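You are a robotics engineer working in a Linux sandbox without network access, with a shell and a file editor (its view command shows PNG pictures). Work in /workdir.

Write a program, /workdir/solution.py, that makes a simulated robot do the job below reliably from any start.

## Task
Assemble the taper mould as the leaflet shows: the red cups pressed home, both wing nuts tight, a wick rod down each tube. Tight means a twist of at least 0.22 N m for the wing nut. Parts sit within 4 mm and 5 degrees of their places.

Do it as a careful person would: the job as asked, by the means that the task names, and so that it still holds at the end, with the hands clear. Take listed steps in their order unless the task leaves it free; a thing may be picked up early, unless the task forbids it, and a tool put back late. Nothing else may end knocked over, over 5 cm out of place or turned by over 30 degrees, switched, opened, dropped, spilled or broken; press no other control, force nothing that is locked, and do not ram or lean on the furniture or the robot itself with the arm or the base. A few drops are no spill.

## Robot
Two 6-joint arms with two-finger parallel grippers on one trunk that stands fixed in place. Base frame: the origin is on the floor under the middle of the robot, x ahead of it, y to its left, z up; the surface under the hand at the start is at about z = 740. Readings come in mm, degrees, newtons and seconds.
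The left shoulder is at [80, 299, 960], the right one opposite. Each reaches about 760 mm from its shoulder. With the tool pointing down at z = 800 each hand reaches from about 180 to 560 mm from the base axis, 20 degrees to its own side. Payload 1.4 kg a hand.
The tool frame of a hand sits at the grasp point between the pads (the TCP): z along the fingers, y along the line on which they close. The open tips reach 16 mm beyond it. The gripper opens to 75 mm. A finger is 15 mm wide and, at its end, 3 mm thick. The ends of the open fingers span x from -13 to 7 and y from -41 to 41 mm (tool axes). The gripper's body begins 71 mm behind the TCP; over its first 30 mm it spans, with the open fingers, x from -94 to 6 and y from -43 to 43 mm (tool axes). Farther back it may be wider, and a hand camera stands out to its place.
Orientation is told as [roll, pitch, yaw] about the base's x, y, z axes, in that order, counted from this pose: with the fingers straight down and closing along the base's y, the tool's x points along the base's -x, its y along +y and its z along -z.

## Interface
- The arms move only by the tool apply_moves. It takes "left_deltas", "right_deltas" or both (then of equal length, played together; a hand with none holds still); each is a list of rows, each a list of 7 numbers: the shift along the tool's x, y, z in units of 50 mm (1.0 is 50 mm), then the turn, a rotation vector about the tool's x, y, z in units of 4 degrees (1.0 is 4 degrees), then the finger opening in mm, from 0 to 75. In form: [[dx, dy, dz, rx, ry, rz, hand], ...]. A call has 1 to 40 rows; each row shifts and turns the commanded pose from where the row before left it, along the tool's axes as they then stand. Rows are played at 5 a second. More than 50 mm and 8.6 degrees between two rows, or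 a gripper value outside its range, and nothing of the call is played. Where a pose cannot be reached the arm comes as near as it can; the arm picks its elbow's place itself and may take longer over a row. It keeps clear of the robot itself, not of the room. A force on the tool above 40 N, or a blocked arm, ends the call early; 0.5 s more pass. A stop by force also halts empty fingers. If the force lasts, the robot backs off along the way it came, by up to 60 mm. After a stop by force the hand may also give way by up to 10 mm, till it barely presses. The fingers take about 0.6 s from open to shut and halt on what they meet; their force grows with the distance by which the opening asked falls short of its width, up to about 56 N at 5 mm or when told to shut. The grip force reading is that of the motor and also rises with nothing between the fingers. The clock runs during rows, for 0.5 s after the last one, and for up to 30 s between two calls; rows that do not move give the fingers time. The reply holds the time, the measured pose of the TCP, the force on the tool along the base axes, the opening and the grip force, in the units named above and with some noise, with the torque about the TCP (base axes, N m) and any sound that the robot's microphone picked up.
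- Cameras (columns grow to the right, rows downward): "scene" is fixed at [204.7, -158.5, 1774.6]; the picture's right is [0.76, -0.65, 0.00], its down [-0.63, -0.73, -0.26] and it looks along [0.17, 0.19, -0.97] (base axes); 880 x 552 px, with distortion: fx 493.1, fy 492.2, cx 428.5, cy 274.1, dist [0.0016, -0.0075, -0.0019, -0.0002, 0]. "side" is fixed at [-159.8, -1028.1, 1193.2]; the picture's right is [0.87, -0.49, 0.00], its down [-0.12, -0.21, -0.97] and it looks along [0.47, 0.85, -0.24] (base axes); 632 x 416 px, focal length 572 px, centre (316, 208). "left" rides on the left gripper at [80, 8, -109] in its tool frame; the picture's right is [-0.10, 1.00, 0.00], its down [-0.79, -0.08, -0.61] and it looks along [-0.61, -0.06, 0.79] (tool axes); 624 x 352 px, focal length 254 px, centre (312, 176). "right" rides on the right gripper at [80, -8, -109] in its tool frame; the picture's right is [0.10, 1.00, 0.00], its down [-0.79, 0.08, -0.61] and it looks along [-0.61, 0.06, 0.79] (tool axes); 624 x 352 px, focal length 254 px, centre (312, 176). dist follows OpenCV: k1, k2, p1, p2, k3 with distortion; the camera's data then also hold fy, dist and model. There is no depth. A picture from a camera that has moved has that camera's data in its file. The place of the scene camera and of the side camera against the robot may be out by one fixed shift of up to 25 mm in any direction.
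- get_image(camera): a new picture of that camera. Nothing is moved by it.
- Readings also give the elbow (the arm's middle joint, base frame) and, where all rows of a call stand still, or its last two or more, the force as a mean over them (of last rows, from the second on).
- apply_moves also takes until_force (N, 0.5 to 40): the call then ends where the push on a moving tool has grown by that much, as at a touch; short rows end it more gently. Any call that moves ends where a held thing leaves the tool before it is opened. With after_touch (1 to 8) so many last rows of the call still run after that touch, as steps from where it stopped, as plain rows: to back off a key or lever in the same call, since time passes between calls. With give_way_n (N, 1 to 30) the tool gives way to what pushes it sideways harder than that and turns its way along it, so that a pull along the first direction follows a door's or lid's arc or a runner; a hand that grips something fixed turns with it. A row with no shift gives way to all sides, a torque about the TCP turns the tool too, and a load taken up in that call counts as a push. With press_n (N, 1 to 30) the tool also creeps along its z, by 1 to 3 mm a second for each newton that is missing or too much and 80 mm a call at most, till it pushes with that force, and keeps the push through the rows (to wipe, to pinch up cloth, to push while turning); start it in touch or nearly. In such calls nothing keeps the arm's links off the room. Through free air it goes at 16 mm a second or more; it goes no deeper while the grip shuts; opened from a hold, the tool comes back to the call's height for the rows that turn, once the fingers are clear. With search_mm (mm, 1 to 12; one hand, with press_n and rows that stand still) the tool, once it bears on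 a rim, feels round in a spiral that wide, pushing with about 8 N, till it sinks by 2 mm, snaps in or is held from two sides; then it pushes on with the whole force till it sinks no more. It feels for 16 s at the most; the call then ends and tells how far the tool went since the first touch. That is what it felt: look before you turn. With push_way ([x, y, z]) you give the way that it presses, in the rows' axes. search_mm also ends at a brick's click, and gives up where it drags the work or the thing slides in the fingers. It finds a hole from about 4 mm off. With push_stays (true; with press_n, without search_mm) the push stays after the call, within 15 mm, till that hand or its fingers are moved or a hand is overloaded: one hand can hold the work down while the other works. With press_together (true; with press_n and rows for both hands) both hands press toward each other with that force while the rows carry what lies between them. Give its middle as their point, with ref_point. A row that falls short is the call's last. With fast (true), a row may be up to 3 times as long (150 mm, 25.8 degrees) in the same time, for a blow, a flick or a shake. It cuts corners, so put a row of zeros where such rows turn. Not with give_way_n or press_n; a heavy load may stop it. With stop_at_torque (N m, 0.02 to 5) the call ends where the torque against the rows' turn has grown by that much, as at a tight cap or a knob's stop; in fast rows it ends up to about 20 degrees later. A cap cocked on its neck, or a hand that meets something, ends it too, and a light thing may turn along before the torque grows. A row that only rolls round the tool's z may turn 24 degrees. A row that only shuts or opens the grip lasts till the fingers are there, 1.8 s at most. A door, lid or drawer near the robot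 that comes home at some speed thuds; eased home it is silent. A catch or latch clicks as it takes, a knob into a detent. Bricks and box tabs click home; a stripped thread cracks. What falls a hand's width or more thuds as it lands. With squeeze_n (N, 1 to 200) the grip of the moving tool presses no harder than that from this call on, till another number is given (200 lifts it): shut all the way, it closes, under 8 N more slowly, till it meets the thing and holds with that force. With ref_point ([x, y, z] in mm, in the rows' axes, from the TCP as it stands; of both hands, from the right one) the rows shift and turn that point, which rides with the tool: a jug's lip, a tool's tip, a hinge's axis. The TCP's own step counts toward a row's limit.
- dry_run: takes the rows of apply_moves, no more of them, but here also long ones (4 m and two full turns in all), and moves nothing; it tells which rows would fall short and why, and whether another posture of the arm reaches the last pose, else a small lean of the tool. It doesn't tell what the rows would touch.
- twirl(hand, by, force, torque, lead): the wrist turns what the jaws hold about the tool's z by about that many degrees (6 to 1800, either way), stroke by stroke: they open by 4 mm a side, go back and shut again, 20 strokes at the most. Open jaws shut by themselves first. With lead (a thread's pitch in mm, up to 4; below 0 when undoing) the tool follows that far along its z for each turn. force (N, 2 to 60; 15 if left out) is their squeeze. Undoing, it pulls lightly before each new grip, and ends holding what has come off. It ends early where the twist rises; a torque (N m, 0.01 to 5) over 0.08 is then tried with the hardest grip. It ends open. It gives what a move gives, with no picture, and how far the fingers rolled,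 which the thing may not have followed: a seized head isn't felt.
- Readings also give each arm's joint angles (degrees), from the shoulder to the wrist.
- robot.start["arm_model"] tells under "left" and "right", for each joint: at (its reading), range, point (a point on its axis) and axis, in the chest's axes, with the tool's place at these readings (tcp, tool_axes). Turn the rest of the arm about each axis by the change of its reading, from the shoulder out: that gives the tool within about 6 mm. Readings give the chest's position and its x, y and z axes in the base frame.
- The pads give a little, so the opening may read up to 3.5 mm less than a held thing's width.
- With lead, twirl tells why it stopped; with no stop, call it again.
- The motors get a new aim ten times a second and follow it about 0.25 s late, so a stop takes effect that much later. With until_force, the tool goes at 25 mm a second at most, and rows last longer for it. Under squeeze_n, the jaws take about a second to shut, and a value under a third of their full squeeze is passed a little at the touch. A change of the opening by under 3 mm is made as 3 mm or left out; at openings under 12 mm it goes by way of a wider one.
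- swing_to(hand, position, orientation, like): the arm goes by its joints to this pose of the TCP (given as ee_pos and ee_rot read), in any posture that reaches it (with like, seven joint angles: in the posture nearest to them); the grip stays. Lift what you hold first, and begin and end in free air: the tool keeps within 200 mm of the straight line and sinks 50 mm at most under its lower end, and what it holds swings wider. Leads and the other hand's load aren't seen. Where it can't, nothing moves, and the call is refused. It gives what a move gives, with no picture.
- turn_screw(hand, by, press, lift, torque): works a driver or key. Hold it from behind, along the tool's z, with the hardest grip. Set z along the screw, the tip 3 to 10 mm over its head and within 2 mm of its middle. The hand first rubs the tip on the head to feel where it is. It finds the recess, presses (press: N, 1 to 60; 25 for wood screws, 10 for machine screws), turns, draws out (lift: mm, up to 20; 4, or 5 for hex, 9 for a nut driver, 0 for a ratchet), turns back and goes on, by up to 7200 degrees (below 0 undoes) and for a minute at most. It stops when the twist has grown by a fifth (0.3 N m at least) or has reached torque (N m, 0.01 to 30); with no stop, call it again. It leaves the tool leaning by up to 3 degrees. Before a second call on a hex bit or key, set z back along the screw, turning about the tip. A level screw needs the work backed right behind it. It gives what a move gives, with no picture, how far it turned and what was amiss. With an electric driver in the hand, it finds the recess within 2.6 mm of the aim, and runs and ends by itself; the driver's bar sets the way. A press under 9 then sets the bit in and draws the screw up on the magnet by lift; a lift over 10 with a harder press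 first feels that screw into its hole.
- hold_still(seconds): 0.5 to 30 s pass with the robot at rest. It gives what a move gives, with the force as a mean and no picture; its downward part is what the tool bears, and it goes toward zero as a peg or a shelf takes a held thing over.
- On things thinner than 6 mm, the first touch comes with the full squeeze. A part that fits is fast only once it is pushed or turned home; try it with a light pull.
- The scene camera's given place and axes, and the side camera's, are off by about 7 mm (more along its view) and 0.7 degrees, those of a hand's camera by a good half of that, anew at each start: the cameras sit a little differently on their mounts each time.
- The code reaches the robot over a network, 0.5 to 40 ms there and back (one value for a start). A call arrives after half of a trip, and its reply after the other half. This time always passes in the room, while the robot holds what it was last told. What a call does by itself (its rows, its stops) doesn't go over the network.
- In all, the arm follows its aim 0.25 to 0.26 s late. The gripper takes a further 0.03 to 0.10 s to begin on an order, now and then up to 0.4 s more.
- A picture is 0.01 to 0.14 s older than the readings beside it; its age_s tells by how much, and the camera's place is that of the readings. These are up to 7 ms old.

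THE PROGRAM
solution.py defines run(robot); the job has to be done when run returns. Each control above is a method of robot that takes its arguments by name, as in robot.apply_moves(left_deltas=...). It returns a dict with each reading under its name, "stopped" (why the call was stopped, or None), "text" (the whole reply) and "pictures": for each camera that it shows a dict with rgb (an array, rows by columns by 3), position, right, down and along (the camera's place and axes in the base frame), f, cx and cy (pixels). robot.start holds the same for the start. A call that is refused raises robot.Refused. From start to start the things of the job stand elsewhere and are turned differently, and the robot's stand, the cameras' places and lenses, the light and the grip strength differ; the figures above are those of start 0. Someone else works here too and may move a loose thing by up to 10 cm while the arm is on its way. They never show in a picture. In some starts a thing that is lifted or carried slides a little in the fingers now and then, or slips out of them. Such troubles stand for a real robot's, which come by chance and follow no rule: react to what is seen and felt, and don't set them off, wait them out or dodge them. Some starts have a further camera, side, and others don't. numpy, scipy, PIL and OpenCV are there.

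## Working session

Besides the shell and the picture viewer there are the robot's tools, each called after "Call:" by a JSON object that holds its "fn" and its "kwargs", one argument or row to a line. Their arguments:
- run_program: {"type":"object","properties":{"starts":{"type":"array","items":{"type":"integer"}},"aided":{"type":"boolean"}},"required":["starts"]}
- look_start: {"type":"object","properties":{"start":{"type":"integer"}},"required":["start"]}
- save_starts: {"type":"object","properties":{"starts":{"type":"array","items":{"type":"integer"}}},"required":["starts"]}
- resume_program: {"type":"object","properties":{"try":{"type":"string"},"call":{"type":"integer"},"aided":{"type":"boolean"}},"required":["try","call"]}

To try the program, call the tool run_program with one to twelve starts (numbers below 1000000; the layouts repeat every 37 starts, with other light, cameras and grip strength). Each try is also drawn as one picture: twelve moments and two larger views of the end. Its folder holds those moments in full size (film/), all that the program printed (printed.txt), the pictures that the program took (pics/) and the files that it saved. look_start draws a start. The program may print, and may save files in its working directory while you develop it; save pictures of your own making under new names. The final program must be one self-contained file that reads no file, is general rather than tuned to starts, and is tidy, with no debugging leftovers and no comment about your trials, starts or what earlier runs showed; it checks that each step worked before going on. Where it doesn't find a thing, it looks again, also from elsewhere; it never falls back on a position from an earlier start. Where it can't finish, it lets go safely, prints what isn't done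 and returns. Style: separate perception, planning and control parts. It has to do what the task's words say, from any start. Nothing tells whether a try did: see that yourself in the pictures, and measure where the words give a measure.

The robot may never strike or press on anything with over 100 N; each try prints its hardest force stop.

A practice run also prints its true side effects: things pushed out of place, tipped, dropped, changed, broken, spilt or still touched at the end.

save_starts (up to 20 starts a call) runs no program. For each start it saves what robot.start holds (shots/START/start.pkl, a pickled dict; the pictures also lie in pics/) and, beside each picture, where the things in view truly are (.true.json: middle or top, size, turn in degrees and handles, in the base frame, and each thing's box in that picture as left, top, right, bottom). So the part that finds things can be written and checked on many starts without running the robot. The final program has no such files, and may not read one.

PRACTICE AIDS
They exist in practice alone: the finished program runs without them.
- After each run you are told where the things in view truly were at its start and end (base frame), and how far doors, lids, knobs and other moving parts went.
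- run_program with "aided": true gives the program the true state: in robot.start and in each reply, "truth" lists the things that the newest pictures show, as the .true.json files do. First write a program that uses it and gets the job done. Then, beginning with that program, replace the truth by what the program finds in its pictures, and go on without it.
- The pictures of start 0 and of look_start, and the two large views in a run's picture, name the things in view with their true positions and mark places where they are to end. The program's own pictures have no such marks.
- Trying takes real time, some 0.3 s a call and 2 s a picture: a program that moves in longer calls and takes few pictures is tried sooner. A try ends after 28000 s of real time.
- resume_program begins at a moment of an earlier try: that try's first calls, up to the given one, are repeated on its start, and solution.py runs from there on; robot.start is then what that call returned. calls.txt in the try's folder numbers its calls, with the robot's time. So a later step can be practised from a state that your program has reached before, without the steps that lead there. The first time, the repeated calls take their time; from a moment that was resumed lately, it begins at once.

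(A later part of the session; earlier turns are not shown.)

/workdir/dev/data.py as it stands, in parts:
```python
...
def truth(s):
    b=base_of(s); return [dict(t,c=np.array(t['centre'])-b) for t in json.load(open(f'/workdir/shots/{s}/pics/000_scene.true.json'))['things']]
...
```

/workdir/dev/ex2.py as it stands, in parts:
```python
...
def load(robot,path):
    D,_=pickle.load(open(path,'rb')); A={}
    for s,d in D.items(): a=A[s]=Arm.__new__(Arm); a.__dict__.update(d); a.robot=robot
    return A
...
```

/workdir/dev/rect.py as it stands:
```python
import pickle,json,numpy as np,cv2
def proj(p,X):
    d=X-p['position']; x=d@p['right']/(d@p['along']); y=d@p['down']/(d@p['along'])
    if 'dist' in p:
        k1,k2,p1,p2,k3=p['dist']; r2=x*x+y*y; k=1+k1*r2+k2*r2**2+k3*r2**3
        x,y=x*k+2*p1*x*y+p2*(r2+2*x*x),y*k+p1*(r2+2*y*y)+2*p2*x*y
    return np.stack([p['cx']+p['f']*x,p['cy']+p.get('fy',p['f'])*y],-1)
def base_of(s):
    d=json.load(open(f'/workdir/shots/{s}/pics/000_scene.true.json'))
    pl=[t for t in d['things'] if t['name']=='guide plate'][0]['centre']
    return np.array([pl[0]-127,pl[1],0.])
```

```bash
cd /workdir; cat dev/src/d_edges.py dev/src/e_board.py
```

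```text
# ======================================================================================================
# Perception: pictures and edges
# ======================================================================================================
# An edge list is an array (n, 3, 3): for each sample its point, its direction (the inside lies to the left
# as seen from the camera), and the weights of log R, G, B whose sum rises from the inside to the outside.


class View:
    """A picture with its camera, and a mask of the pixels that nothing of the robot hides."""

    def __init__(self, picture, frame=np.eye(4)):
        self.rgb = picture["rgb"]
        self.focal = np.array([picture["f"], picture.get("fy", picture["f"])])
        self.centre = np.array([picture["cx"], picture["cy"]]) - 0.5
        self.distortion = picture.get("dist")
        u, _, vt = np.linalg.svd(np.stack([picture["right"], picture["down"], picture["along"]], 1))
        self.camera = frame @ pose(u @ vt, picture["position"])
        self.size = np.array(self.rgb.shape[1::-1])
        self.free = np.ones(self.rgb.shape[:2], np.uint8)

    def depth(self, points):
        return (points - pos(self.camera)) @ axis_of(self.camera)

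    def scale(self, points):
        """Pixels for each mm at these points."""
        return self.focal[0] / np.maximum(self.depth(points), 1)

    def _lens_shift(self, flat):
        if self.distortion is None:
            return 0
        k1, k2, p1, p2, k3 = self.distortion
        a, b = flat[..., 0], flat[..., 1]
        r2 = np.minimum(a * a + b * b, 2)
        slant = np.stack([2 * p1 * a * b + p2 * (r2 + 2 * a * a), p1 * (r2 + 2 * b * b) + 2 * p2 * a * b], -1)
        return flat * (r2 * (k1 + r2 * (k2 + r2 * k3)))[..., None] + slant

    def project(self, points):
        local = (points - pos(self.camera)) @ rot(self.camera)
        flat = local[..., :2] / np.maximum(local[..., 2:], 1)
        return (flat + self._lens_shift(flat)) * self.focal + self.centre

    def ray(self, pixels):
        flat = (pixels - self.centre) / self.focal
        flat = flat - self._lens_shift(flat)
        return np.concatenate([flat, np.ones_like(flat[..., :1])], -1) @ rot(self.camera).T

    def at_height(self, pixels, height):
        ray = self.ray(pixels)
        return pos(self.camera) + ray * (height - pos(self.camera)[2]) / np.minimum(ray[..., 2:], -1e-3)

    def sample(self, image, pixels):
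        column, row = np.moveaxis(np.clip(pixels + 0.5, 0, self.size - 1).astype(int), -1, 0)
        return image[row, column]

    def shows_pixels(self, pixels):
        return ((pixels > 2) & (pixels < self.size - 3)).all(-1) & (self.sample(self.free, pixels) > 0)

    def shows(self, points):
        return (self.depth(points) > 20) & self.shows_pixels(self.project(points))

    def paint(self, image, pieces, value, margin=0):
        """Fills the outlines of convex pieces into an image."""
        for piece in pieces:
            piece = piece[self.depth(piece) > 8]
            if len(piece) > 2:
                outline = cv2.convexHull((np.clip(self.project(piece), -3000, 3000) * 8).astype(np.int32))
                cv2.fillConvexPoly(image, outline, value, shift=3)
                if margin:
                    cv2.polylines(image, [outline], True, value, 2 * margin, shift=3)
        return image

    def hide(self, pieces, margin=3):
        self.paint(self.free, pieces, 0, margin)

    def cue(self, contrast, blur=0.0):
        """How much each pixel looks like the inside of an edge with this contrast."""
        image = np.log(self.rgb + np.float32(12)) @ -np.float32(contrast)
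        return cv2.GaussianBlur(image, (0, 0), blur) if blur else image


def path_edges(points, contrast, spacing, trim=0.0):
    """Samples along a polyline, but for a stretch at each corner."""
    edges = [np.zeros((0, 3, 3))]
    for a, b in zip(points[:-1], points[1:]):
        length, way = norm(b - a) - 2 * trim, unit(b - a)
        count = max(1, int(length / spacing))
        places = a + (trim + (np.arange(count) + 0.5) / count * length)[:, None] * way
        edges.append(np.stack(np.broadcast_arrays(places, way, contrast), 1))
    return np.concatenate(edges)


def circle_edges(centre, radius, contrast, count=24):
    angles = np.arange(count) * 2 * np.pi / count
    return np.stack(np.broadcast_arrays(centre + radius * heading(angles), heading(angles + np.pi / 2), contrast), 1)


def moved_edges(frame, edges):
    return np.stack([carry(frame, edges[:, 0]), edges[:, 1] @ rot(frame).T, edges[:, 2]], 1)


def silhouette_edges(view, pieces, contrast, spacing=2.5):
    """Samples along the outline that a set of convex pieces has in a view."""
    outlines, edges = [], []
    for piece in pieces:
        pixels = view.project(piece).astype(np.float32)
        order = cv2.convexHull(pixels, clockwise=True, returnPoints=False)[:, 0]
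        ring, flat = piece[np.r_[order, order[0]]], pixels[np.r_[order, order[0]]]
        run = np.r_[0, np.cumsum(norm(np.diff(flat, axis=0)))]
        stations = np.linspace(0, run[-1], int(np.clip(run[-1] / spacing, 8, 120)), endpoint=False)
        side = np.minimum(np.searchsorted(run, stations, "right") - 1, len(order) - 1)
        share = ((stations - run[side]) / (run[side + 1] - run[side] + 1e-9))[:, None]
        way = ring[side + 1] - ring[side]
        edges.append(np.stack(np.broadcast_arrays(ring[side] + share * way, unit(way), contrast), 1))
        outlines.append(flat)
    for i, own in enumerate(edges):
        pixels = view.project(own[:, 0])
        for flat in outlines[:i] + outlines[i + 1:]:
            way = unit(np.diff(flat, axis=0))
            offset = pixels[:, None] - flat[:-1]
            outside = (offset[..., 1] * way[:, 0] - offset[..., 0] * way[:, 1]).max(1) > 0.7
            own, pixels = own[outside], pixels[outside]
        edges[i] = own
    return np.concatenate(edges)


def search_edges(view, edges, reach):
    """Looks for each edge within some pixels; gives the pixels found, the normals, and the steps' heights."""
    pixels = view.project(edges[:, 0])
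    along = unit(view.project(edges[:, 0] + 0.1 * edges[:, 1]) - pixels)
    normals = np.stack([-along[:, 1], along[:, 0]], 1)
    offsets = np.arange(-reach - 3, reach + 3.01, 0.5)
    lines = pixels[:, None] + offsets[:, None] * normals[:, None]
    strips = [cv2.remap(view.rgb, (lines + k * along[:, None]).astype(np.float32), None, cv2.INTER_LINEAR,
                        borderMode=cv2.BORDER_REPLICATE) for k in (-1, 0, 1)]
    profile = np.mean(strips, 0, dtype=np.float32)
    cue = np.einsum("nsc,nc->ns", np.log(profile + 12), edges[:, 2])
    steps = cue[:, 9:-3] - cue[:, 3:-9]
    best = np.argmax(np.minimum(steps, 1.2) * (1 - 0.5 * (offsets[6:-6] / reach) ** 2), 1)
    rows, near = np.arange(len(edges)), np.arange(-4, 5)
    light = profile[rows[:, None], best[:, None] + 6 + near] ** 2.2
    inside, outside = light[:, 0], light[:, -1]
    own_share = (outside * inside).sum(1) / ((inside * inside).sum(1) + 1e-6)
    by_colour = abs(edges[:, 2].sum(1)) < 1e-6
    change = outside - inside * np.where(by_colour, own_share, 1)[:, None]
    slope = np.einsum("nkc,nc->nk", light[:, 2:] - light[:, :-2], change)
    slope = np.maximum(slope - 0.4 * slope.max(1, keepdims=True), 0) + 1e-9
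    found = pixels + (offsets[best + 6] + 0.5 * (slope @ near[1:-1]) / slope.sum(1))[:, None] * normals
    return found, normals, steps[rows, best] * view.shows_pixels(found)


@dataclass
class Fit:
    """A pose found from edges: how well they fix it, and how many of those in sight were found there."""

    frame: np.ndarray
    information: np.ndarray
    found: int = 0
    sought: int = 0
    surprise: float = 0.0

    @property
    def share(self):
        return self.found / max(self.sought, 1)


def fit_pose(views, outline, start, doubt, reaches, guess=None):
    """Moves a frame till the edges that outline(view, frame) gives lie on those in the pictures.

    The frame is believed to be near start, with the covariance doubt.
    """
    fit, prior = Fit(start if guess is None else guess, np.zeros((6, 6))), np.linalg.inv(doubt)
    for reach in reaches:
        matches, fit.sought = [], 0
        for view in views:
            edges = outline(view, fit.frame)
            edges = edges[view.shows(edges[:, 0])]
            fit.sought += len(edges)
            if len(edges):
                pixels, normals, steps = search_edges(view, edges, reach)
                seen = steps > 0.15
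                matches.append((view, carry(invert(fit.frame), edges[seen, 0]), pixels[seen], normals[seen]))
        if not matches:
            fit.found = 0
            break
        tolerance = max(0.6, reach / 4)
        for _ in range(3):
            errors, slopes = map(np.concatenate, zip(*(edge_equations(fit.frame, *match) for match in matches)))
            weighted = slopes.T / (1 + (errors / tolerance) ** 2) ** 2 / tolerance ** 2
            fit.information, fit.found = weighted @ slopes, int((abs(errors) < 1).sum())
            pull = weighted @ errors + prior @ difference(start, fit.frame)
            fit.frame = nudged(fit.frame, np.linalg.solve(fit.information + prior, pull))
    step = difference(fit.frame, start)
    fit.surprise = step @ prior @ step
    return fit


def edge_equations(frame, view, local_points, pixels, normals):
    points = carry(frame, local_points)
    seen = (points - pos(view.camera)) @ rot(view.camera)
    depth, across = np.maximum(seen[:, 2:], 1), normals * view.focal
    slopes = np.c_[across / depth, -(across * seen[:, :2]).sum(1, keepdims=True) / depth ** 2] @ rot(view.camera).T
    return ((pixels - view.project(points)) * normals).sum(1), np.c_[slopes, np.cross(points - pos(frame), slopes)]


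def fit_camera(views, outline, start, doubt, reaches, guess=None):
    """Finds the camera's pose from the edges of fixed things, which outline(view) gives."""
    for view in views:
        view.camera = start
    guess = None if guess is None else start @ invert(guess) @ start
    edges = {view: outline(view) for view in views}
    fit = fit_pose(views, lambda view, frame: moved_edges(frame @ invert(start), edges[view]), start, doubt, reaches,
                   guess)
    fit.frame = start @ invert(fit.frame) @ start
    return fit


def spread(shift, angle, frame=np.eye(4)):
    """A pose's covariance from its deviations in mm and degrees along a frame's axes."""
    axes = np.kron(np.eye(2), rot(frame))
    return axes @ np.diag(np.r_[np.ones(3) * shift, np.ones(3) * angle * DEG] ** 2) @ axes.T
# ======================================================================================================
# Perception: the board and the fingers
# ======================================================================================================

SCREENS = np.array([(piece.min(0) + 1, piece.max(0) - 1) for piece in [BASE, BLOCK, RACK] + POSTS])


def behind_fixtures(view, points):
    way = pos(view.camera) - points
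    way = np.where(abs(way) < 1e-9, 1e-9, way)
    shares = (SCREENS[None] - points[:, None, None]) / way[:, None, None]
    enter, leave = shares.min(2).max(2), shares.max(2).min(2)
    return ((leave > enter) & (enter * norm(way)[:, None] > 3)).any(1)


def box_edges(view, box, contrast, spacing, near_level):
    """The four sides of a box: the top edges of the far ones, the near ones at a given level or not at all."""
    low, high = box.min(0), box.max(0)
    ring = np.array([(low[0], low[1]), (high[0], low[1]), high[:2], (low[0], high[1]), low[:2]])
    edges = []
    for a, b in zip(ring[:-1], ring[1:]):
        near = np.cross(np.r_[b - a, 0], EZ)[:2] @ (pos(view.camera)[:2] - a) > 0
        level = near_level if near else high[2]
        if level:
            edges.append(path_edges(np.array([(*a, level), (*b, level)]), contrast, spacing, trim=6))
    return edges


def board_edges(view):
    edges = (box_edges(view, MAT, GREEN, 8, MAT[:, 2].max()) + box_edges(view, BASE, OFF_GREEN, 6, None)
             + box_edges(view, BLOCK, LIT_WOOD, 6, BLOCK_TOP) + box_edges(view, RACK, WOOD, 7, MAT_TOP)
             + [circle_edges((0, y, BLOCK_TOP - 2.2), 16.5, HOLE_IN_WOOD) for y in SOCKETS]
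             + [circle_edges((x, y, top), radius, LIT_WOOD, int(radius) + 3) for x, y, radius, top in PEGS])
    edges = np.concatenate(edges)
    return edges[~behind_fixtures(view, edges[:, 0])]


def colour_marks():
    """Places on and round the board, each with 1 where it is green and -1 where it is wood."""
    x, y = grid(np.arange(-190, 200, 20.0), np.arange(-410, 420, 20.0))
    on_mat = (x > -145) & (x < 165) & (abs(y) < 375)
    bare = ~((abs(x) < 50) & (abs(y) < 160)) & ~((x > 90) & (abs(y) < 160) & on_mat) & ~(abs(y + 320) < 30)
    marks = [np.c_[x, y, np.where(on_mat, MAT_TOP, TABLE_TOP), np.where(on_mat, 1, -1)][bare]]
    for box in (BLOCK, RACK):
        low, high = box.min(0), box.max(0)
        x, y = grid(np.arange(low[0] + 6, high[0], 14), np.arange(low[1] + 6, high[1], 14))
        marks.append(np.stack(np.broadcast_arrays(x, y, high[2], -2), 1))
    marks = np.concatenate(marks)
    return marks[:, :3], marks[:, 3]


def greenness(view, blur):
    return np.clip((view.cue(GREEN, blur) - 0.0) * 3, -1, 1)


def likely_cameras(view, cameras, count):
    """Those of many camera poses from which the picture's colours suit the board best."""
    points, signs = colour_marks()
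    green, scores = greenness(view, 2.0), []
    for batch in np.array_split(cameras, len(cameras) // 200 + 1):
        seen = carry(view.camera @ invert(batch), points)
        scores.append((view.sample(green, view.project(seen)) * view.shows(seen)) @ signs)
    return cameras[np.argsort(-np.concatenate(scores))[:count]]


def locate_camera(view, doubt, random):
    """Fits a view's camera to the board. Where it may be far off, several rough guesses are tried."""
    start = view.camera
    blur = view.focal[0] * np.sqrt(np.trace(doubt[:3, :3]) / 200 ** 2 + np.trace(doubt[3:, 3:]))
    if blur < 5:
        fits = [fit_camera([view], board_edges, start, doubt, (8, 4, 3) if blur > 1.5 else (4, 3))]
    else:
        samples = nudged(start, random.multivariate_normal(np.zeros(6), doubt, 2000))
        fits = [fit_camera([view], board_edges, start, doubt, (24, 16, 10, 6, 3, 3), guess)
                for guess in [start, *likely_cameras(view, samples, 4)]]
    view.camera = start
    return max(fits, key=lambda fit: fit.found - fit.surprise)


def find_board(picture, random):
    """The board's frame in the robot's, from a picture of the scene camera; None if it doesn't show."""
    view, step = View(picture), 6.0
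    xs, ys = np.arange(0, 1100, step), np.arange(-900, 900, step)
    floor = np.stack(np.broadcast_arrays(xs[:, None], ys, MAT_TOP), -1)
    green = (view.sample(greenness(view, 1.0), view.project(floor)) * view.shows(floor)).astype(np.float32)
    points, signs = colour_marks()
    best = (-np.inf, None)
    for yaw in np.arange(-45, 45.1, 1.5) * DEG:
        cells = np.round(points @ about(EZ, yaw).T / step).astype(int)[:, :2] + 80
        pattern = np.zeros((161, 161), np.float32)
        np.add.at(pattern, tuple(cells.T), signs)
        scores = cv2.filter2D(green, -1, pattern, borderType=cv2.BORDER_CONSTANT)
        i, j = np.unravel_index(scores.argmax(), scores.shape)
        best = max(best, (scores[i, j], pose(about(EZ, yaw), (xs[i], ys[j], 0))), key=lambda entry: entry[0])
    view = View(picture, invert(best[1]))
    start = view.camera
    fit = fit_camera([view], board_edges, start, spread(20, 1.5), (10, 6, 3, 3))
    if fit.found < 80:
        return None
    board = best[1] @ start @ invert(fit.frame)
    return pose(about(EZ, np.arctan2(board[1, 0], board[0, 0])), carry(board, MAT_TOP * EZ) * (1, 1, 0))


def finger_edges(view):
    outline = FINGER_OUTLINE + (0, WIDE_OPEN / 2, 0)
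    return np.concatenate([path_edges(line, DARK, 2, trim=0.8) for line in (outline, outline[::-1] * (1, -1, 1))])


def locate_seat(picture, seat):
    """The camera's pose on the hand, from a picture of the open fingers."""
    view = View(picture)
    guesses = [shifted(seat, shift) for shift in np.r_[np.zeros((1, 3)), 7 * np.eye(3), -7 * np.eye(3)]]
    fits = [fit_camera([view], finger_edges, seat, spread(4, 0.45), (12, 6, 3, 2), guess) for guess in guesses]
    return max(fits, key=lambda fit: fit.found - fit.surprise)
```

```bash
cd /workdir; cat dev/src/m_arm.py dev/ex2.py dev/data.py dev/build.py; cat solution.py
```

```text
# ======================================================================================================
# Control: one arm
# ======================================================================================================

JOINT_STIFFNESS = np.array([80, 80, 80, 10, 10, 10]) * 1e3
JOINT_DRAG = np.array([0.25, 0.7, 0.6, 0.45, 0.42, 0.44]) * DEG
ROWS_PER_CALL = 40
ROW_UNITS = np.array([50, 50, 50, 4 * DEG, 4 * DEG, 4 * DEG])
SHAKE = JOINT_DRAG * (1.6, 1, -1, 1, 1, 1)


class Interrupted(Exception):
    """A move didn't end as planned."""


class Arm:
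    """Moves one arm by its joints, keeps track of what it was last told, and learns where it truly is."""

    def __init__(self, robot, side, board, random):
        self.robot, self.side, self.random = robot, side, random
        self._read(robot.start)
        self.command, self.command_known = self.joints, False
        self.opening, self.bias = WIDE_OPEN, np.zeros(6)
        picture = robot.start["pictures"][side]
        seat = invert(shoulder_frame(side) @ forward(self.joints)) @ View(picture).camera
        self.model = ArmModel(invert(board) @ shoulder_frame(side), seat)

    def _read(self, reply):
        def reading(name):
            return np.array(reply[f"{self.side}_{name}"], float)

        joints = read_joints(self.side, reading("joint angles"))
        reported = invert(shoulder_frame(self.side)) @ read_pose(reading("ee_pos"), reading("ee_rot"))
        weights = 1 / np.r_[np.full(3, 0.12), np.full(3, 0.08 * DEG)]
        slopes, gap = jacobian(joints) * weights[:, None], difference(reported, forward(joints)) * weights
        self.joints = joints + np.linalg.solve(slopes.T @ slopes + np.eye(6) / (0.07 * DEG) ** 2, slopes.T @ gap)
        self.force, self.moment = reading("wrist_force"), reading("moment")
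        self.width, self.grip_force, self.reply = float(reading("gripper_width")), reading("finger_force"), reply

    @property
    def play_sides(self):
        return np.tanh((self.command - self.joints) / (0.15 * DEG))

    @property
    def tool(self):
        return self.model.tool(self.joints, self.play_sides)

    def play(self, commands, opening=None, **options):
        """Plays one row for each commanded joint vector. Gives the reason if the robot stopped it early."""
        self.opening = self.opening if opening is None else float(np.clip(opening, 0, WIDE_OPEN))
        for first in range(0, len(commands), ROWS_PER_CALL):
            rows, frame = [], forward(self.command)
            for goal in forward(np.array(commands[first:first + ROWS_PER_CALL])):
                row = (difference(invert(frame) @ goal, np.eye(4)) / ROW_UNITS).round(3)
                frame = frame @ nudged(np.eye(4), row * ROW_UNITS)
                rows.append([*row.tolist(), self.opening])
            self._read(self.robot.apply_moves(**{f"{self.side}_deltas": rows}, **options))
            self.command = inverse(frame)[0]
            if self.reply["stopped"]:
                self.command, self.command_known = self.joints, False
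                return self.reply["stopped"]
        return None

    def rest(self, rows=1, opening=None, **options):
        return self.play([self.command] * rows, opening, **options)

    def anchor(self):
        """Tells the robot the present pose outright, so that the rows start from a known one. In free air only."""
        frame = shoulder_frame(self.side) @ forward(self.joints)
        joints = self.joints
        try:
            self._read(self.robot.swing_to(hand=self.side, position=pos(frame).tolist(),
                                           orientation=pose_angles(frame).tolist()))
        except self.robot.Refused:
            return
        self.command, self.command_known = joints, not self.reply["stopped"]

    def paced(self, path, speed):
        """Rows along a path of joint vectors, eased at both ends, at about this many mm for each row."""
        path = np.r_[self.command[None], path]
        frames = forward(path)
        steps = difference(frames[1:], frames[:-1])
        lengths = np.max([norm(steps[:, :3]), 290 * norm(steps[:, 3:]), 290 * abs(np.diff(path, axis=0)).max(1)], 0)
        run = np.r_[0, np.cumsum(lengths + 1e-6)]
        count = int(run[-1] / speed) + 2
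        pace = np.minimum(1, np.minimum(np.arange(count) + 1, count - np.arange(count)) / 2.5)
        stations = np.cumsum(pace) / pace.sum() * run[-1]
        return np.stack([np.interp(stations, run, column) for column in path.T], 1)

    def follow(self, path, speed=30.0, opening=None, **options):
        """Moves along a path of joint readings, leading each joint by what its friction holds it back."""
        path = np.r_[self.joints[None], path]
        lead, leads = self.command - self.joints - self.bias, []
        for step in np.diff(path, axis=0):
            lead = np.clip(lead + 3 * step, -JOINT_DRAG, JOINT_DRAG)
            leads.append(lead)
        return self.play(self.paced(path[1:] + self.bias + leads, speed), opening, **options)

    def shake(self, joints, rows=7, opening=None):
        """Rocks the joints round these readings, less and less, so that their friction leaves them there."""
        swings = np.r_[np.linspace(1.5, 0.6, rows) * (-1.0) ** np.arange(rows), 0]
        return self.play(joints + self.bias + swings[:, None] * SHAKE, opening)

    def settle(self, goal, point=(0, 0, 0), tolerance=0.8, tries=4):
        """Brings a point that rides with the tool to its place at the goal pose. Gives the miss that is left."""
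        joints = self.model.solve(goal)[0]
        for attempt in range(tries):
            self.shake(joints)
            self.bias = self.bias + (joints - self.joints) * (0.8 if attempt == 0 else 0.6)
            miss = carry(self.tool, point) - carry(goal, point)
            if norm(miss * (1, 1, 0.5)) < tolerance:
                break
        return miss

    def line(self, goal, start=None):
        """The joint readings along a straight way of the tool."""
        start = self.tool if start is None else start
        step = difference(goal, start)
        count = int(max(norm(step[:3]), 290 * norm(step[3:])) / 8) + 1
        return self.model.solve(blend(start, goal, np.arange(1, count + 1) / count))[0]

    def look(self, hiding=()):
        """Takes a picture with the hand's camera and finds from the board where the camera truly was."""
        picture = self.robot.get_image(camera=self.side)["pictures"][self.side]
        view = View(picture)
        if self.width > WIDE_OPEN - 1 and len(self.model.seat_sightings) < 6:
            fit = locate_seat(picture, self.model.nominal_seat)
            if fit.share > 0.6:
                self.model.learn_seat(fit.frame, fit.information)
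        view.camera = self.model.seat()
        view.hide(hand_pieces(self.width), 5)
        view.camera = self.model.camera(self.joints, self.play_sides)
        view.hide(hiding)
        fit = locate_camera(view, self.model.camera_doubt(self.joints, self.play_sides), self.random)
        view.located = fit.found > 50 and fit.share > 0.45 and fit.surprise < 60
        if view.located:
            self.model.learn(self.joints, self.play_sides, fit.frame, fit.information)
            view.camera = fit.frame
        view.tool, view.fit = view.camera @ invert(self.model.seat()), fit
        return view
import sys,pickle,time,json
sys.path.insert(0,'/workdir/dev')
from mould import *
np.set_printoptions(precision=2,suppress=True,linewidth=200)
def orient(arm,p,tilt=0,roll=0,lean=0):
    d=np.array(p,float)-pos(arm.model.shoulder()); az=np.arctan2(d[1],d[0])
    return pose(about(EZ,az)@about(EY,-tilt*DEG)@about(EX,lean*DEG)@about(EZ,roll*DEG)@FINGERS_DOWN,p)
def down(p,yaw=0,tilt=0): return pose(about(EZ,yaw*DEG)@about(EY,-tilt*DEG)@FINGERS_DOWN,p)
def go(arm,T,speed=30,opening=None,line=True,**kw):
    q,st=arm.model.solve(T)
    if st<3 or (q<JOINT_LOW).any() or (q>JOINT_HIGH).any(): raise RuntimeError(f'unreachable {pos(T)} {st} {q/DEG}')
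    path=arm.line(T) if line else np.linspace(arm.joints,q,12)[1:]
    r=arm.follow(path,speed,opening,**kw)
    if r: print('STOP',r,arm.force)
    return r
PARK=np.array([75,-10,0,0,0,0])*DEG
def park(arm): arm.follow(np.linspace(arm.joints,PARK*[SIDES[arm.side],1,1,1,1,1],12)[1:],35)
VIEWS=[]
def look(arm,tag='',**kw):
    v=arm.look(**kw); v.tag=tag; v.side=arm.side; v.width=arm.width; v.joints=arm.joints; v.command=arm.command; VIEWS.append(v); return v
def setup(robot,sides=('left','right'),pr=True):
    rng=np.random.default_rng(0); B=find_board(robot.start['pictures']['scene'],rng)
    A={s:Arm(robot,s,B,rng) for s in SIDES}
    for a in A.values(): a.anchor(); park(a)
    for s in sides:
        a=A[s]; m=SIDES[s]
        for p,t,r in(((-60,260*m,960),0,0),((-20,260*m,960),0,-90*m),((-20,200*m,950),5,80*m),((-40,60*m,950),10,0),((-20,60*m,940),15,-60*m),((-60,0,930),25,50*m),((-40,150*m,920),0,10*m)):
            go(a,orient(a,p,t,r),line=False); c=a.model.camera(a.joints,a.play_sides); v=look(a,'cal')
            if pr: print(s,v.located,v.fit.found,v.fit.sought,round(v.fit.surprise),difference(v.camera,c)[:3])
        park(a)
    return A
def save(A,name='state.pkl'):
    D={s:{k:v for k,v in a.__dict__.items() if k not in('robot','reply')} for s,a in A.items()}
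    pickle.dump((D,VIEWS),open(name,'wb'))
def load(robot,path):
    D,_=pickle.load(open(path,'rb')); A={}
    for s,d in D.items(): a=A[s]=Arm.__new__(Arm); a.__dict__.update(d); a.robot=robot
    return A
def things(robot,name,cam='scene'):
    T=robot.get_image(camera=cam)['truth']; T=T['things'] if isinstance(T,dict) else T
    b=BASEPOS[0]
    return [(np.array(t['centre'])-b,t['yaw'],t['tilt']) for t in T if name in t['name']]
BASEPOS=[None]
def init_truth(robot):
    T=robot.start['truth']; T=T['things'] if isinstance(T,dict) else T
    c=[t for t in T if t['name']=='guide plate'][0]['centre']; BASEPOS[0]=np.array([c[0]-127,c[1],0.]); return BASEPOS[0]
def near(L,p): return min(L,key=lambda t:norm(t[0]-p))
def rep(a,tag,T=None):
    t=a.tool; e='' if T is None else f'err {difference(t,T)[:3]} {difference(t,T)[3:]/DEG}'
    snd=[l for l in a.reply['text'].split('\n') if 'sound' in l or 'click' in l or 'heard' in l]
    print(f"{a.reply['t']:.0f} {tag} tcp {pos(t)} {e} F {a.force} M {a.moment} w {a.width} g {a.grip_force} {a.reply['stopped'] or ''} {snd or ''}",flush=True)
def up(a,h,speed=15,opening=None):
    return go(a,shifted(a.tool,[0,0,h]),speed,opening)
"""Labelled views for offline checks: [(start, view, truth things in board frame)]"""
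import sys;sys.path.insert(0,'/workdir/dev')
import pickle,json,os
from mould import *
from rect import base_of
def truth(s):
    b=base_of(s); return [dict(t,c=np.array(t['centre'])-b) for t in json.load(open(f'/workdir/shots/{s}/pics/000_scene.true.json'))['things']]
def scene_views():
    rng=np.random.default_rng(0); out=[]
    for s in range(37):
        st=pickle.load(open(f'/workdir/shots/{s}/start.pkl','rb')); B=find_board(st['pictures']['scene'],rng)
        v=View(st['pictures']['scene'],invert(B)); f=fit_camera([v],board_edges,v.camera,spread(20,1.2),(10,6,3,3)); v.camera=f.frame; v.B=B
        v.arms=[invert(B)@shoulder_frame(a) for a in SIDES]; v.q=[read_joints(a,np.array(st[a+'_joint angles'])) for a in SIDES]; out.append((s,v))
    return out
def hand_views():
    import vis0
    g,L=pickle.load(open('/workdir/tmp/loc4.pkl','rb')); M=pickle.load(open('/workdir/tmp/models4.pkl','rb')); out=[]
    for s,side,r,v0 in L[::2]:
        if v0.n_in<.6*v0.n_all or v0.n_in<100: continue
        v=View(r['pic']); v.camera=M[s,side].seat(); v.hide(hand_pieces(75),5); v.camera=pose(v0.R,v0.t-base_of(s)); out.append((s,v))
    return out
import glob,sys
def source(upto='z'):
    fs=[f for f in sorted(glob.glob('/workdir/dev/src/*.py')) if f.split('/')[-1][0]<=upto]
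    return '\n\n\n'.join(open(f).read().strip('\n') for f in fs)+'\n'
if __name__=='__main__':
    s=source(); open('/workdir/dev/mould.py','w').write(s)
    if 'final' in sys.argv: open('/workdir/solution.py','w').write(s)
    print(s.count('\n'),'lines')
import sys
sys.path.insert(0,'/workdir/dev')
from ex2 import *
def pick(robot,a,T,op,h=45,sq=200):
    go(a,shifted(T,[0,0,935-T[2,3]]),opening=op,line=False); look(a,'over'); go(a,shifted(T,[0,0,h]),20); look(a,'hover')
def cuptube(robot):
    A=setup(robot,('left',),False); a=A['left']
    for name,p,sy,zt,op in(('cup',[-97,51,768],78,785,52),('cup',[-134,230,768],26,785,52),('tube',[-133,168,794],78,833,44),('tube',[-144,109,794],26,833,44)):
        for it in range(3):
            p=near(things(robot,name,'scene' if it==0 and 0 else 'left') or [(np.array(p),)],p)[0] if it else np.array(p)
            T=orient(a,[p[0],p[1],zt],0,0); T=T@pose(position=(2,0,0))
            pick(robot,a,T,op); p2=near(things(robot,name,'left'),p)[0]
            if norm(p2-p)<3: break
            print('moved',p,p2); up(a,100)
        go(a,T,10); a.settle(T,tolerance=1.5,tries=2); look(a,'pre'); rep(a,'pre',T); a.rest(1,0); rep(a,'shut',T); G=a.tool
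        part=pose(position=p2); inh=invert(G)@part; inh[1,3]=0
        go(a,shifted(T,[0,0,925-zt+(45 if name=='tube' else 0)]),20); rep(a,'lifted'); look(a,'held'); print(near(things(robot,name,'left'),carry(a.tool,pos(inh))),carry(a.tool,pos(inh)))
        zc=767+15 if name=='cup' else 767+18+41
        P=orient(a,[0,sy,0],0,0); P=shifted(P,np.array([0,sy,zc])-carry(P,pos(inh))); d=13 if name=='cup' else 15
        go(a,shifted(P,[0,0,130]),line=False); go(a,shifted(P,[0,0,d+5]),15); look(a,'above')
        m=a.settle(shifted(P,[0,0,d]),pos(inh)+[0,0,15 if name=='cup' else 41]); rep(a,f'settled {m}',P); look(a,'settled')
        q0=a.command
        for dz in(d-4,d-8,d-12,-4,-10):
            go(a,shifted(P,[0,0,dz]),2) if dz>0 else a.play([a.model.solve(shifted(P,[0,0,z]))[0]+a.bias for z in(dz+3,dz,dz)]); rep(a,f'dz {dz}',P)
        look(a,'in'); print(near(things(robot,name,'left'),[0,sy,zc]))
        for n in((8,15,22,30) if name=='cup' else (8,15)):
            a.rest(8,press_n=n); rep(a,f'press {n}',P); print(near(things(robot,name,'left'),[0,sy,zc]))
        print(a.reply['text'][-600:])
        a.command=a.joints; a.rest(3,op); rep(a,'open',P); look(a,'open'); 
        a.play([a.model.solve(shifted(P,[0,0,z]))[0] for z in(10,25,45,70,100,130)]); rep(a,'left',shifted(P,[0,0,130])); a.anchor(); look(a,'after'); print(near(things(robot,name,'left'),[0,sy,zc]))
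        save(A)
def platerod(robot):
    A=setup(robot,('right',),False); a=A['right']
    T=down([127,0,781],90,0); T=pose(about(EX,12*DEG)@rot(T),pos(T))
    pick(robot,a,T,62); print(things(robot,'plate','right')); go(a,T,10); a.settle(T,tolerance=1.5,tries=2); look(a,'pre'); a.rest(1,0); rep(a,'shut',T)
    inh=invert(a.tool)@pose(position=(127,0,771)); 
    go(a,shifted(T,[0,0,120]),15); rep(a,'lifted'); look(a,'held'); print(things(robot,'plate','right'),pos(a.tool@inh))
    P=pose(position=(0,0,849))@invert(inh); go(a,shifted(P,[0,0,50]),15); go(a,shifted(P,[0,0,33]),8); look(a,'above'); m=a.settle(shifted(P,[0,0,30])); rep(a,f'settled {m}',P); look(a,'settled'); print(things(robot,'plate','right'))
    for dz in(25,20,14,7,0,-5):
        a.shake(a.model.solve(shifted(P,[0,0,dz]))[0],5); rep(a,f'dz {dz}',P)
    look(a,'in'); print(things(robot,'plate','right')); a.rest(3,62); go(a,shifted(P,[0,0,80]),10); look(a,'after'); print(things(robot,'plate','right'))
    for x in(-96,-26):
        for yaw,tilt in((0,0),(60,10),(-60,10),(0,30)):
            go(a,down([x,-320,900],yaw,tilt),opening=50); look(a,'rod')
    T=down([-26,-320,869],0,0); go(a,shifted(T,[0,0,30])); go(a,T,8); a.settle(T,tolerance=1.5,tries=2); look(a,'pre'); print(things(robot,'rod','right')); a.rest(1,0); rep(a,'shut',T); go(a,shifted(T,[0,0,70]),8); rep(a,'lifted'); look(a,'held'); print(things(robot,'rod','right'))
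    save(A)
def nuts(robot):
    A=setup(robot,('right',),False); a=A['right']
    for p,yaw,tilt in things(robot,'nut','scene'):
        for r,t in((0,0),(-100,0),(100,0),(-50,15),(50,15),(0,30)):
            p=near(things(robot,'nut','right') or [(p,)],p)[0] if r else p
            T=orient(a,p,t,r); T=T@pose(position=(-20,0,-55))
            if (np.concatenate(hand_pieces(75)+camera_pieces(a.model.seat()))@rot(T).T+pos(T))[:,2].min()<780: continue
            go(a,shifted(T,[0,0,110]),line=False); go(a,T,20); v=look(a,'nut'); v.truth=things(robot,'nut','right'); up(a,110,25)
    save(A)
def run(robot):
    b=init_truth(robot)
    {(460,30):cuptube,(410,30):platerod,(410,-70):nuts}[int(b[0]),int(b[1])](robot)
```

```bash
cd /workdir; ls runs runs/010_*; for d in runs/010_*; do echo == $d; tail -c 2500 $d/printed.txt; done; cat shots/10/pics/000_scene.true.json | python3 -c "
import json,sys
d=json.load(sys.stdin)
for t in d['things']: print(t)
print([k for k in d])"
```

```text
runs:
003_start0
004_start0
004_start1
004_start2
004_start3
005_start0
006_start0
007_start1
008_start10
009_start10
010_start10
010_start21
010_start25

runs/010_start10:
calls.txt
film
film.png
pics
printed.txt
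solution.py
state.pkl

runs/010_start21:
calls.txt
film
film.png
pics
printed.txt
solution.py

runs/010_start25:
calls.txt
film
film.png
pics
printed.txt
solution.py
state.pkl
== runs/010_start10
65.0, 57.1, 90.2, -0.9]
left_elbow: [273.0, 193.9, 1109.0]
right_ee_pos: [117.0, -512.1, 1018.8]
right_ee_rot: [0.2, -10.4, -75.5]
right_wrist_force: [0.5, 0.3, -0.1]
right_mean force: [0.23, -0.35, 0.17]
right_moment: [0.01, 0.02, 0.04]
right_gripper_width: 75.0
right_finger_force: 0.0
right_joint angles: [-75.1, -10.6, 0.0, 104.4, 75.8, 89.9, 0.4]
right_elbow: [53.0, -272.2, 1219.8]
left joints allow a turn about the tool's z of: [120.0, -120.0]
chest position: [-0.4, -0.1, 960.1]
chest axes: [[1.0, 0.0, 0.0005], [0.0, 1.0, 0.0], [-0.0005, 0.0, 1.0]]
heard: snap
88 open tcp [  1.13  76.98 792.39] err [ 2.32 -1.61 -7.19] [0.11 0.29 0.  ] F [-0.8 -0.2  0.2] M [-0.01 -0.02  0.01] w 41.0 g 0.0 stopped in row 1 (left hand): the force on the tool passed its limit at 40 N (the readings are from after the stop); the commanded pose is now the measured one 
90 left tcp [  0.83  77.66 923.25] err [ 2.02 -0.93 -6.33] [-0.65 -1.07  0.16] F [-2.2  1.3 -0.3] M [-0.03 -0.06  0.03] w 51.9 g 0.0  
(array([  0.,  78., 782.]), 1.0, 0)
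100 pre tcp [-136.23  229.73  784.47] err [-0.26 -0.59 -0.53] [ 0.05  0.31 -0.04] F [-0.8  1.  -0.6] M [ 0.01 -0.01  0.02] w 51.9 g 0.1  
101 shut tcp [-134.59  229.99  785.35] err [ 1.39 -0.33  0.35] [ 0.28 -0.03 -0.07] F [-0.7 -1.   0.7] M [-0.02 -0.01 -0.02] w 19.8 g 54.6  
104 lifted tcp [-134.52  230.05  925.75]  F [ 0.   0.7 -0.2] M [ 0.02 -0.03  0.02] w 19.8 g 54.8  
(array([-132.,  229.,  908.]), -70.0, 1) [-133.83  229.94  908.37]
Traceback (most recent call last):
  File "solution.py", line 58, in run
    {(460,30):cuptube,(410,30):platerod,(410,-70):nuts}[int(b[0]),int(b[1])](robot)
    ~~~~~~~~~~~~~~~~~~~~~~~~~~~~~~~~~~~~~~~~~~~~~~~~~~~~~~~~~~~~~~~~~~~~~~~~^^^^^^^
  File "solution.py", line 20, in cuptube
    go(a,shifted(P,[0,0,130]),line=False); go(a,shifted(P,[0,0,d+5]),15); look(a,'above')
    ~~^^^^^^^^^^^^^^^^^^^^^^^^^^^^^^^^^^^
  File "/workdir/dev/ex2.py", line 11, in go
    if st<3 or (q<JOINT_LOW).any() or (q>JOINT_HIGH).any(): raise RuntimeError(f'unreachable {pos(T)} {st} {q/DEG}')
                                                            ^^^^^^^^^^^^^^^^^^^^^^^^^^^^^^^^^^^^^^^^^^^^^^^^^^^^^^^^
RuntimeError: unreachable [ -0.49  26.31 929.35] -9.770676881336954 [-32.44  66.41 -90.54  21.32   0.2   -0.93]
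== runs/010_start21
Traceback (most recent call last):
  File "solution.py", line 58, in run
    {(460,30):cuptube,(410,30):platerod,(410,-70):nuts}[int(b[0]),int(b[1])](robot)
    ~~~~~~~~~~~~~~~~~~~~~~~~~~~~~~~~~~~~~~~~~~~~~~~~~~~~~~~~~~~~~~~~~~~~~~~~^^^^^^^
  File "solution.py", line 35, in platerod
    pick(robot,a,T,62); print(things(robot,'plate','right')); go(a,T,10); a.settle(T,tolerance=1.5,tries=2); look(a,'pre'); a.rest(1,0); rep(a,'shut',T)
    ~~~~^^^^^^^^^^^^^^
  File "solution.py", line 5, in pick
    go(a,shifted(T,[0,0,935-T[2,3]]),opening=op,line=False); look(a,'over'); go(a,shifted(T,[0,0,h]),20); look(a,'hover')
    ~~^^^^^^^^^^^^^^^^^^^^^^^^^^^^^^^^^^^^^^^^^^^^^^^^^^^^^
  File "/workdir/dev/ex2.py", line 11, in go
    if st<3 or (q<JOINT_LOW).any() or (q>JOINT_HIGH).any(): raise RuntimeError(f'unreachable {pos(T)} {st} {q/DEG}')
                                                            ^^^^^^^^^^^^^^^^^^^^^^^^^^^^^^^^^^^^^^^^^^^^^^^^^^^^^^^^
RuntimeError: unreachable [127.   0. 935.] -78.45594376610313 [ 34.5   67.96 -89.83  13.85  12.83  53.89]
== runs/010_start25
STOP stopped in row 8 (right hand): the force on the tool passed its limit at 40 N (the readings are from after the stop); the commanded pose is now the measured one [ 0.1 -0.6 -0.5]
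{'name': 'mould tube', 'centre': [316.0, 139.0, 794.0], 'size': [24.0, 24.0, 82.0], 'yaw': -107.0, 'tilt': 0, 'foot_top_z': [753.0, 835.0], 'box': [399, 315, 412, 328]}
{'name': 'wick rod', 'centre': [364.0, -289.0, 810.0], 'size': [30.0, 6.0, 114.0], 'yaw': -90.0, 'tilt': 1, 'foot_top_z': [753.0, 867.0], 'box': [531, 140, 545, 159]}
{'name': 'mould tube', 'centre': [420.0, 390.0, 794.0], 'size': [24.0, 24.0, 82.0], 'yaw': 165.0, 'tilt': 0, 'foot_top_z': [753.0, 835.0], 'box': [266, 370, 290, 385]}
{'name': 'wick rod', 'centre': [434.0, -290.0, 810.0], 'size': [30.0, 6.0, 114.0], 'yaw': -90.0, 'tilt': 1, 'foot_top_z': [753.0, 867.0], 'box': [506, 116, 519, 136]}
{'name': 'mould tube', 'centre': [327.0, 198.0, 794.0], 'size': [24.0, 24.0, 82.0], 'yaw': -40.0, 'tilt': 0, 'foot_top_z': [753.0, 835.0], 'box': [373, 333, 389, 345]}
{'name': 'wick rod', 'centre': [504.0, -290.0, 810.0], 'size': [30.0, 6.0, 114.0], 'yaw': -90.0, 'tilt': 1, 'foot_top_z': [753.0, 867.0], 'box': [480, 94, 493, 115]}
{'name': 'mould tube', 'centre': [467.0, 391.0, 794.0], 'size': [24.0, 24.0, 82.0], 'yaw': -138.0, 'tilt': 0, 'foot_top_z': [753.0, 835.0], 'box': [248, 354, 274, 368]}
{'name': 'wick rod', 'centre': [576.0, -290.0, 810.0], 'size': [30.0, 6.0, 114.0], 'yaw': -90.0, 'tilt': 1, 'foot_top_z': [753.0, 867.0], 'box': [454, 69, 467, 93]}
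{'name': 'guide plate', 'centre': [587.0, 30.0, 771.0], 'size': [300.0, 44.0, 8.0], 'yaw': -90.0, 'tilt': 0, 'foot_top_z': [767.0, 775.0], 'box': [293, 142, 405, 252]}
{'name': 'tip cup', 'centre': [326.0, 260.0, 768.0], 'size': [32.0, 32.0, 30.0], 'yaw': -70.0, 'tilt': 0, 'foot_top_z': [753.0, 783.0], 'box': [355, 354, 370, 370]}
{'name': 'tip cup', 'centre': [371.0, -63.0, 768.0], 'size': [32.0, 32.0, 30.0], 'yaw': -24.0, 'tilt': 0, 'foot_top_z': [753.0, 783.0], 'box': [447, 226, 463, 243]}
{'name': 'tip cup', 'centre': [616.0, 292.0, 768.0], 'size': [32.0, 32.0, 30.0], 'yaw': -66.0, 'tilt': 0, 'foot_top_z': [753.0, 783.0], 'box': [241, 267, 261, 283]}
{'name': 'tip cup', 'centre': [363.0, 81.0, 768.0], 'size': [32.0, 32.0, 30.0], 'yaw': -9.0, 'tilt': 0, 'foot_top_z': [753.0, 783.0], 'box': [401, 277, 417, 295]}
{'name': 'wing nut', 'centre': [435.0, -241.0, 760.0], 'size': [38.0, 17.0, 21.0], 'yaw': 135.0, 'tilt': 119, 'foot_top_z': [747.0, 772.0], 'box': [484, 150, 495, 167]}
{'name': 'wing nut', 'centre': [504.0, -230.0, 760.0], 'size': [38.0, 17.0, 21.0], 'yaw': 17.0, 'tilt': 119, 'foot_top_z': [747.0, 772.0], 'box': [455, 134, 472, 146]}
{'name': 'mould base', 'centre': [460.0, 30.0, 812.0], 'size': [300.0, 80.0, 118.0], 'yaw': -90.0, 'tilt': 0, 'foot_top_z': [753.0, 871.0], 'box': [330, 176, 456, 297]}
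['time_s', 'things']
```

View /workdir/start0/pics/000_scene.png

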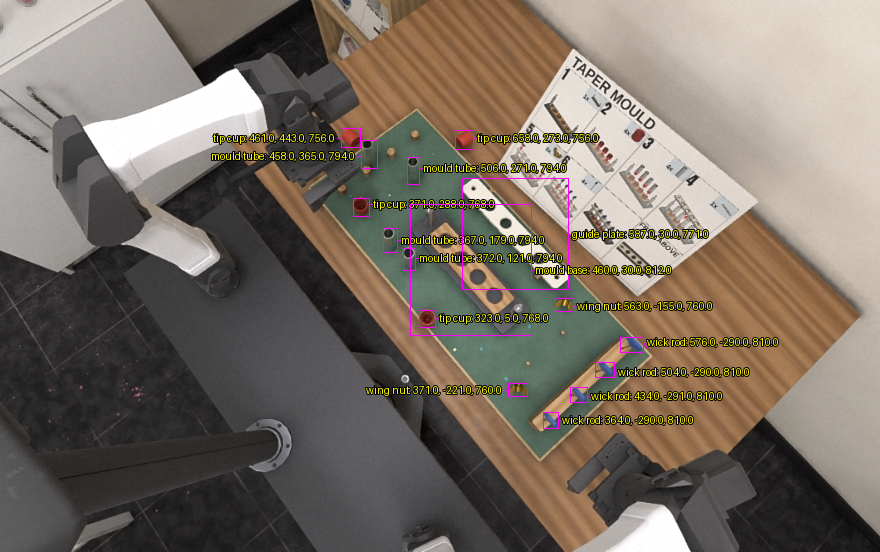

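View /workdir/start0/pics/000_side.png

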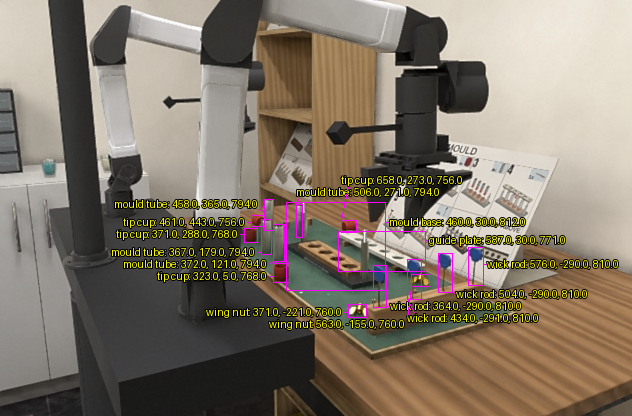

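```bash
cd /workdir; cat > /tmp/l.py <<'E'
import sys; sys.path.insert(0,'dev')
from data import *
for s in range(37):
    b=base_of(s); T=truth(s); o=f'{s:2d} B{b[0]:.0f},{b[1]:.0f} '
    for k,c in(('cup','C'),('tube','T'),('nut','N')):
        o+=c+':'+' '.join(f"{t['c'][0]:.0f},{t['c'][1]:.0f}"+(f"/{t['tilt']}" if t['tilt']>2 and t['tilt']!=119 else '') for t in T if k in t['name'])+' '
    print(o)
E
python3 /tmp/l.py
```

```text
 0 B460,30 C:1,413/90 -89,258 -137,-25 198,243/90 T:-93,149 -88,91 -2,335 46,241 N:-89,-251 103,-185 
 1 B510,30 C:-141,-42 124,373 99,193 -47,207 T:-50,265 76,283 -120,249 -121,164 N:102,-234 -3,-234 
 2 B460,-20 C:-134,198 -101,44 9,216 -63,369 T:-191,114/90 64,259 -13,264 160,339 N:13,-395/95 38,-255 
 3 B510,-20 C:103,179 -106,-72 -7,233 19,405/90 T:-124,58 -205,55/90 -194,236/90 -89,170 N:26,-197 125,-212 
 4 B510,-20 C:-54,249 206,370/90 -81,19 138,273 T:30,347 -99,178 71,284 -140,341 N:45,-249 2,-205 
 5 B460,-120 C:-100,68 -77,-86 -65,317 -100,116 T:-181,409/90 -83,11 214,395/90 -118,316 N:102,-237 -93,-242 
 6 B510,-120 C:-31,269 -89,146 -117,293 41,262 T:-77,372 -142,86 11,325 88,329 N:-84,-269 -31,-276 
 7 B510,80 C:139,416/90 -141,266 -146,27 -138,93 T:133,291 -75,142 -103,191 -19,257 N:-90,-261 -30,-252 
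 8 B460,-20 C:-147,-81 145,416/90 47,265 202,255/90 T:-95,99 -144,200 141,333 -82,258 N:-17,-210 57,-395/82 
 9 B510,-70 C:-181,-22/90 -120,320 28,284 155,369 T:53,373 -93,164 -9,351 -140,376 N:72,-256 11,-235 
10 B460,30 C:-134,230 -89,-93 156,262 -97,51 T:-144,109 -40,360 -133,168 7,361 N:-25,-271 44,-260 
11 B410,-20 C:14,309 -143,136 -118,234 -103,5 T:-71,423/90 102,360 -171,431/90 166,276 N:-119,-379/153 11,-189 
12 B510,-120 C:-134,157 23,373 -103,39 155,365 T:-60,329 166,205 37,202 -145,230 N:-92,-221 -88,-380/154 
13 B510,-20 C:-108,117 149,217 -77,339 -184,330/90 T:-128,47 -99,228 -192,173/90 75,264 N:-68,-387/80 48,-217 
14 B510,30 C:-125,287 -121,180 107,282 -41,241 T:-192,33/90 -191,357/90 69,347 -83,361 N:96,-398/95 85,-263 
15 B460,-20 C:153,367 -41,357 -80,222 -88,102 T:-108,431/90 73,427/90 113,203 -191,218/90 N:-104,-236 -43,-205/95 
16 B460,30 C:-118,40 4,284 -128,223 -122,163 T:64,256 -141,113 -118,429/90 83,353 N:12,-281 4,-214 
17 B510,-70 C:-63,186 -115,95 -147,342 -85,357 T:-74,8 -15,360 -18,289 165,322 N:103,-188 -98,-186 
18 B510,30 C:-52,242 -80,8 25,408/90 -105,368 T:-124,274 11,175 100,273 76,136 N:25,-363 -5,-247 
19 B460,-120 C:-63,312 -121,87 -143,214 26,411/90 T:-141,281 148,332 136,433/90 92,279 N:105,-389/85 -84,-244 
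20 B510,-70 C:-119,-20 43,370 -143,266 195,243/90 T:-79,128 -89,284 -115,434/90 -109,179 N:94,-386/154 -17,-205 
21 B410,30 C:-100,157 62,344 158,410/90 161,317 T:-103,2 -108,73 -60,373 61,203 N:-104,-247 -46,-240/95 
22 B460,30 C:-182,328/90 -117,-42 58,287 144,207 T:49,188 -87,180 -10,227 -191,150/90 N:7,-208 125,-231 
23 B510,-70 C:-90,207 129,369 69,325 59,255 T:158,228 -141,205 -45,263 -192,335/90 N:1,-387/67 3,-235 
24 B510,80 C:21,247 -178,194/90 -146,124 -10,181 T:-11,346 -192,417/90 34,362 110,355 N:20,-189 91,-270 
25 B410,-70 C:-94,87 -91,-59 -182,66/90 -27,221 T:-111,178 36,222 -191,185/90 136,343 N:-52,-257 18,-249 
26 B510,30 C:28,189 -22,351 -72,102 -98,159 T:-192,22/90 -137,331 35,240 112,202 N:-107,-401/95 -66,-196 
27 B460,-120 C:-110,373 -81,-21 73,178 -4,371 T:-133,91 151,216 -194,315/90 -68,282 N:-66,-254 113,-397/8 
28 B510,-70 C:-138,222 -91,-26 -114,59 48,199 T:-65,283 -191,289/90 112,422/90 -11,377 N:125,-209 -2,-211 
29 B510,-20 C:199,290/90 127,406/90 -132,126 39,412/90 T:-191,177/90 -109,191 54,257 20,332 N:56,-204 7,-387/58 
30 B460,-120 C:111,237 -72,118 5,372 -19,288 T:-195,80/90 70,175 -117,39 42,228 N:-83,-195 -79,-400/95 
31 B410,-70 C:-143,-14 6,337 -98,50 -166,188/33 T:-119,111 -139,263 -70,221 156,298 N:6,-195 110,-227 
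32 B510,-70 C:-128,368 -78,178 -126,61 65,259 T:-49,317 121,183 79,320 -3,183 N:-95,-275 123,-250 
33 B510,30 C:-83,-79 -94,124 159,360 108,272 T:-18,242 -120,182 219,254/90 -64,203 N:26,-386/77 -104,-253 
34 B510,80 C:-146,264 -62,244 60,197 138,300 T:7,373 -45,298 -98,123 67,323 N:63,-375/154 7,-236 
35 B460,-20 C:-108,-103 -174,259/90 -50,375 -149,154 T:69,287 -32,257 -102,357 122,378 N:-7,-249 -101,-371 
36 B460,30 C:-129,236 -74,188 -70,239 178,394/33 T:-141,1 77,313 -101,76 145,184 N:-2,-233 -52,-387/76 
```

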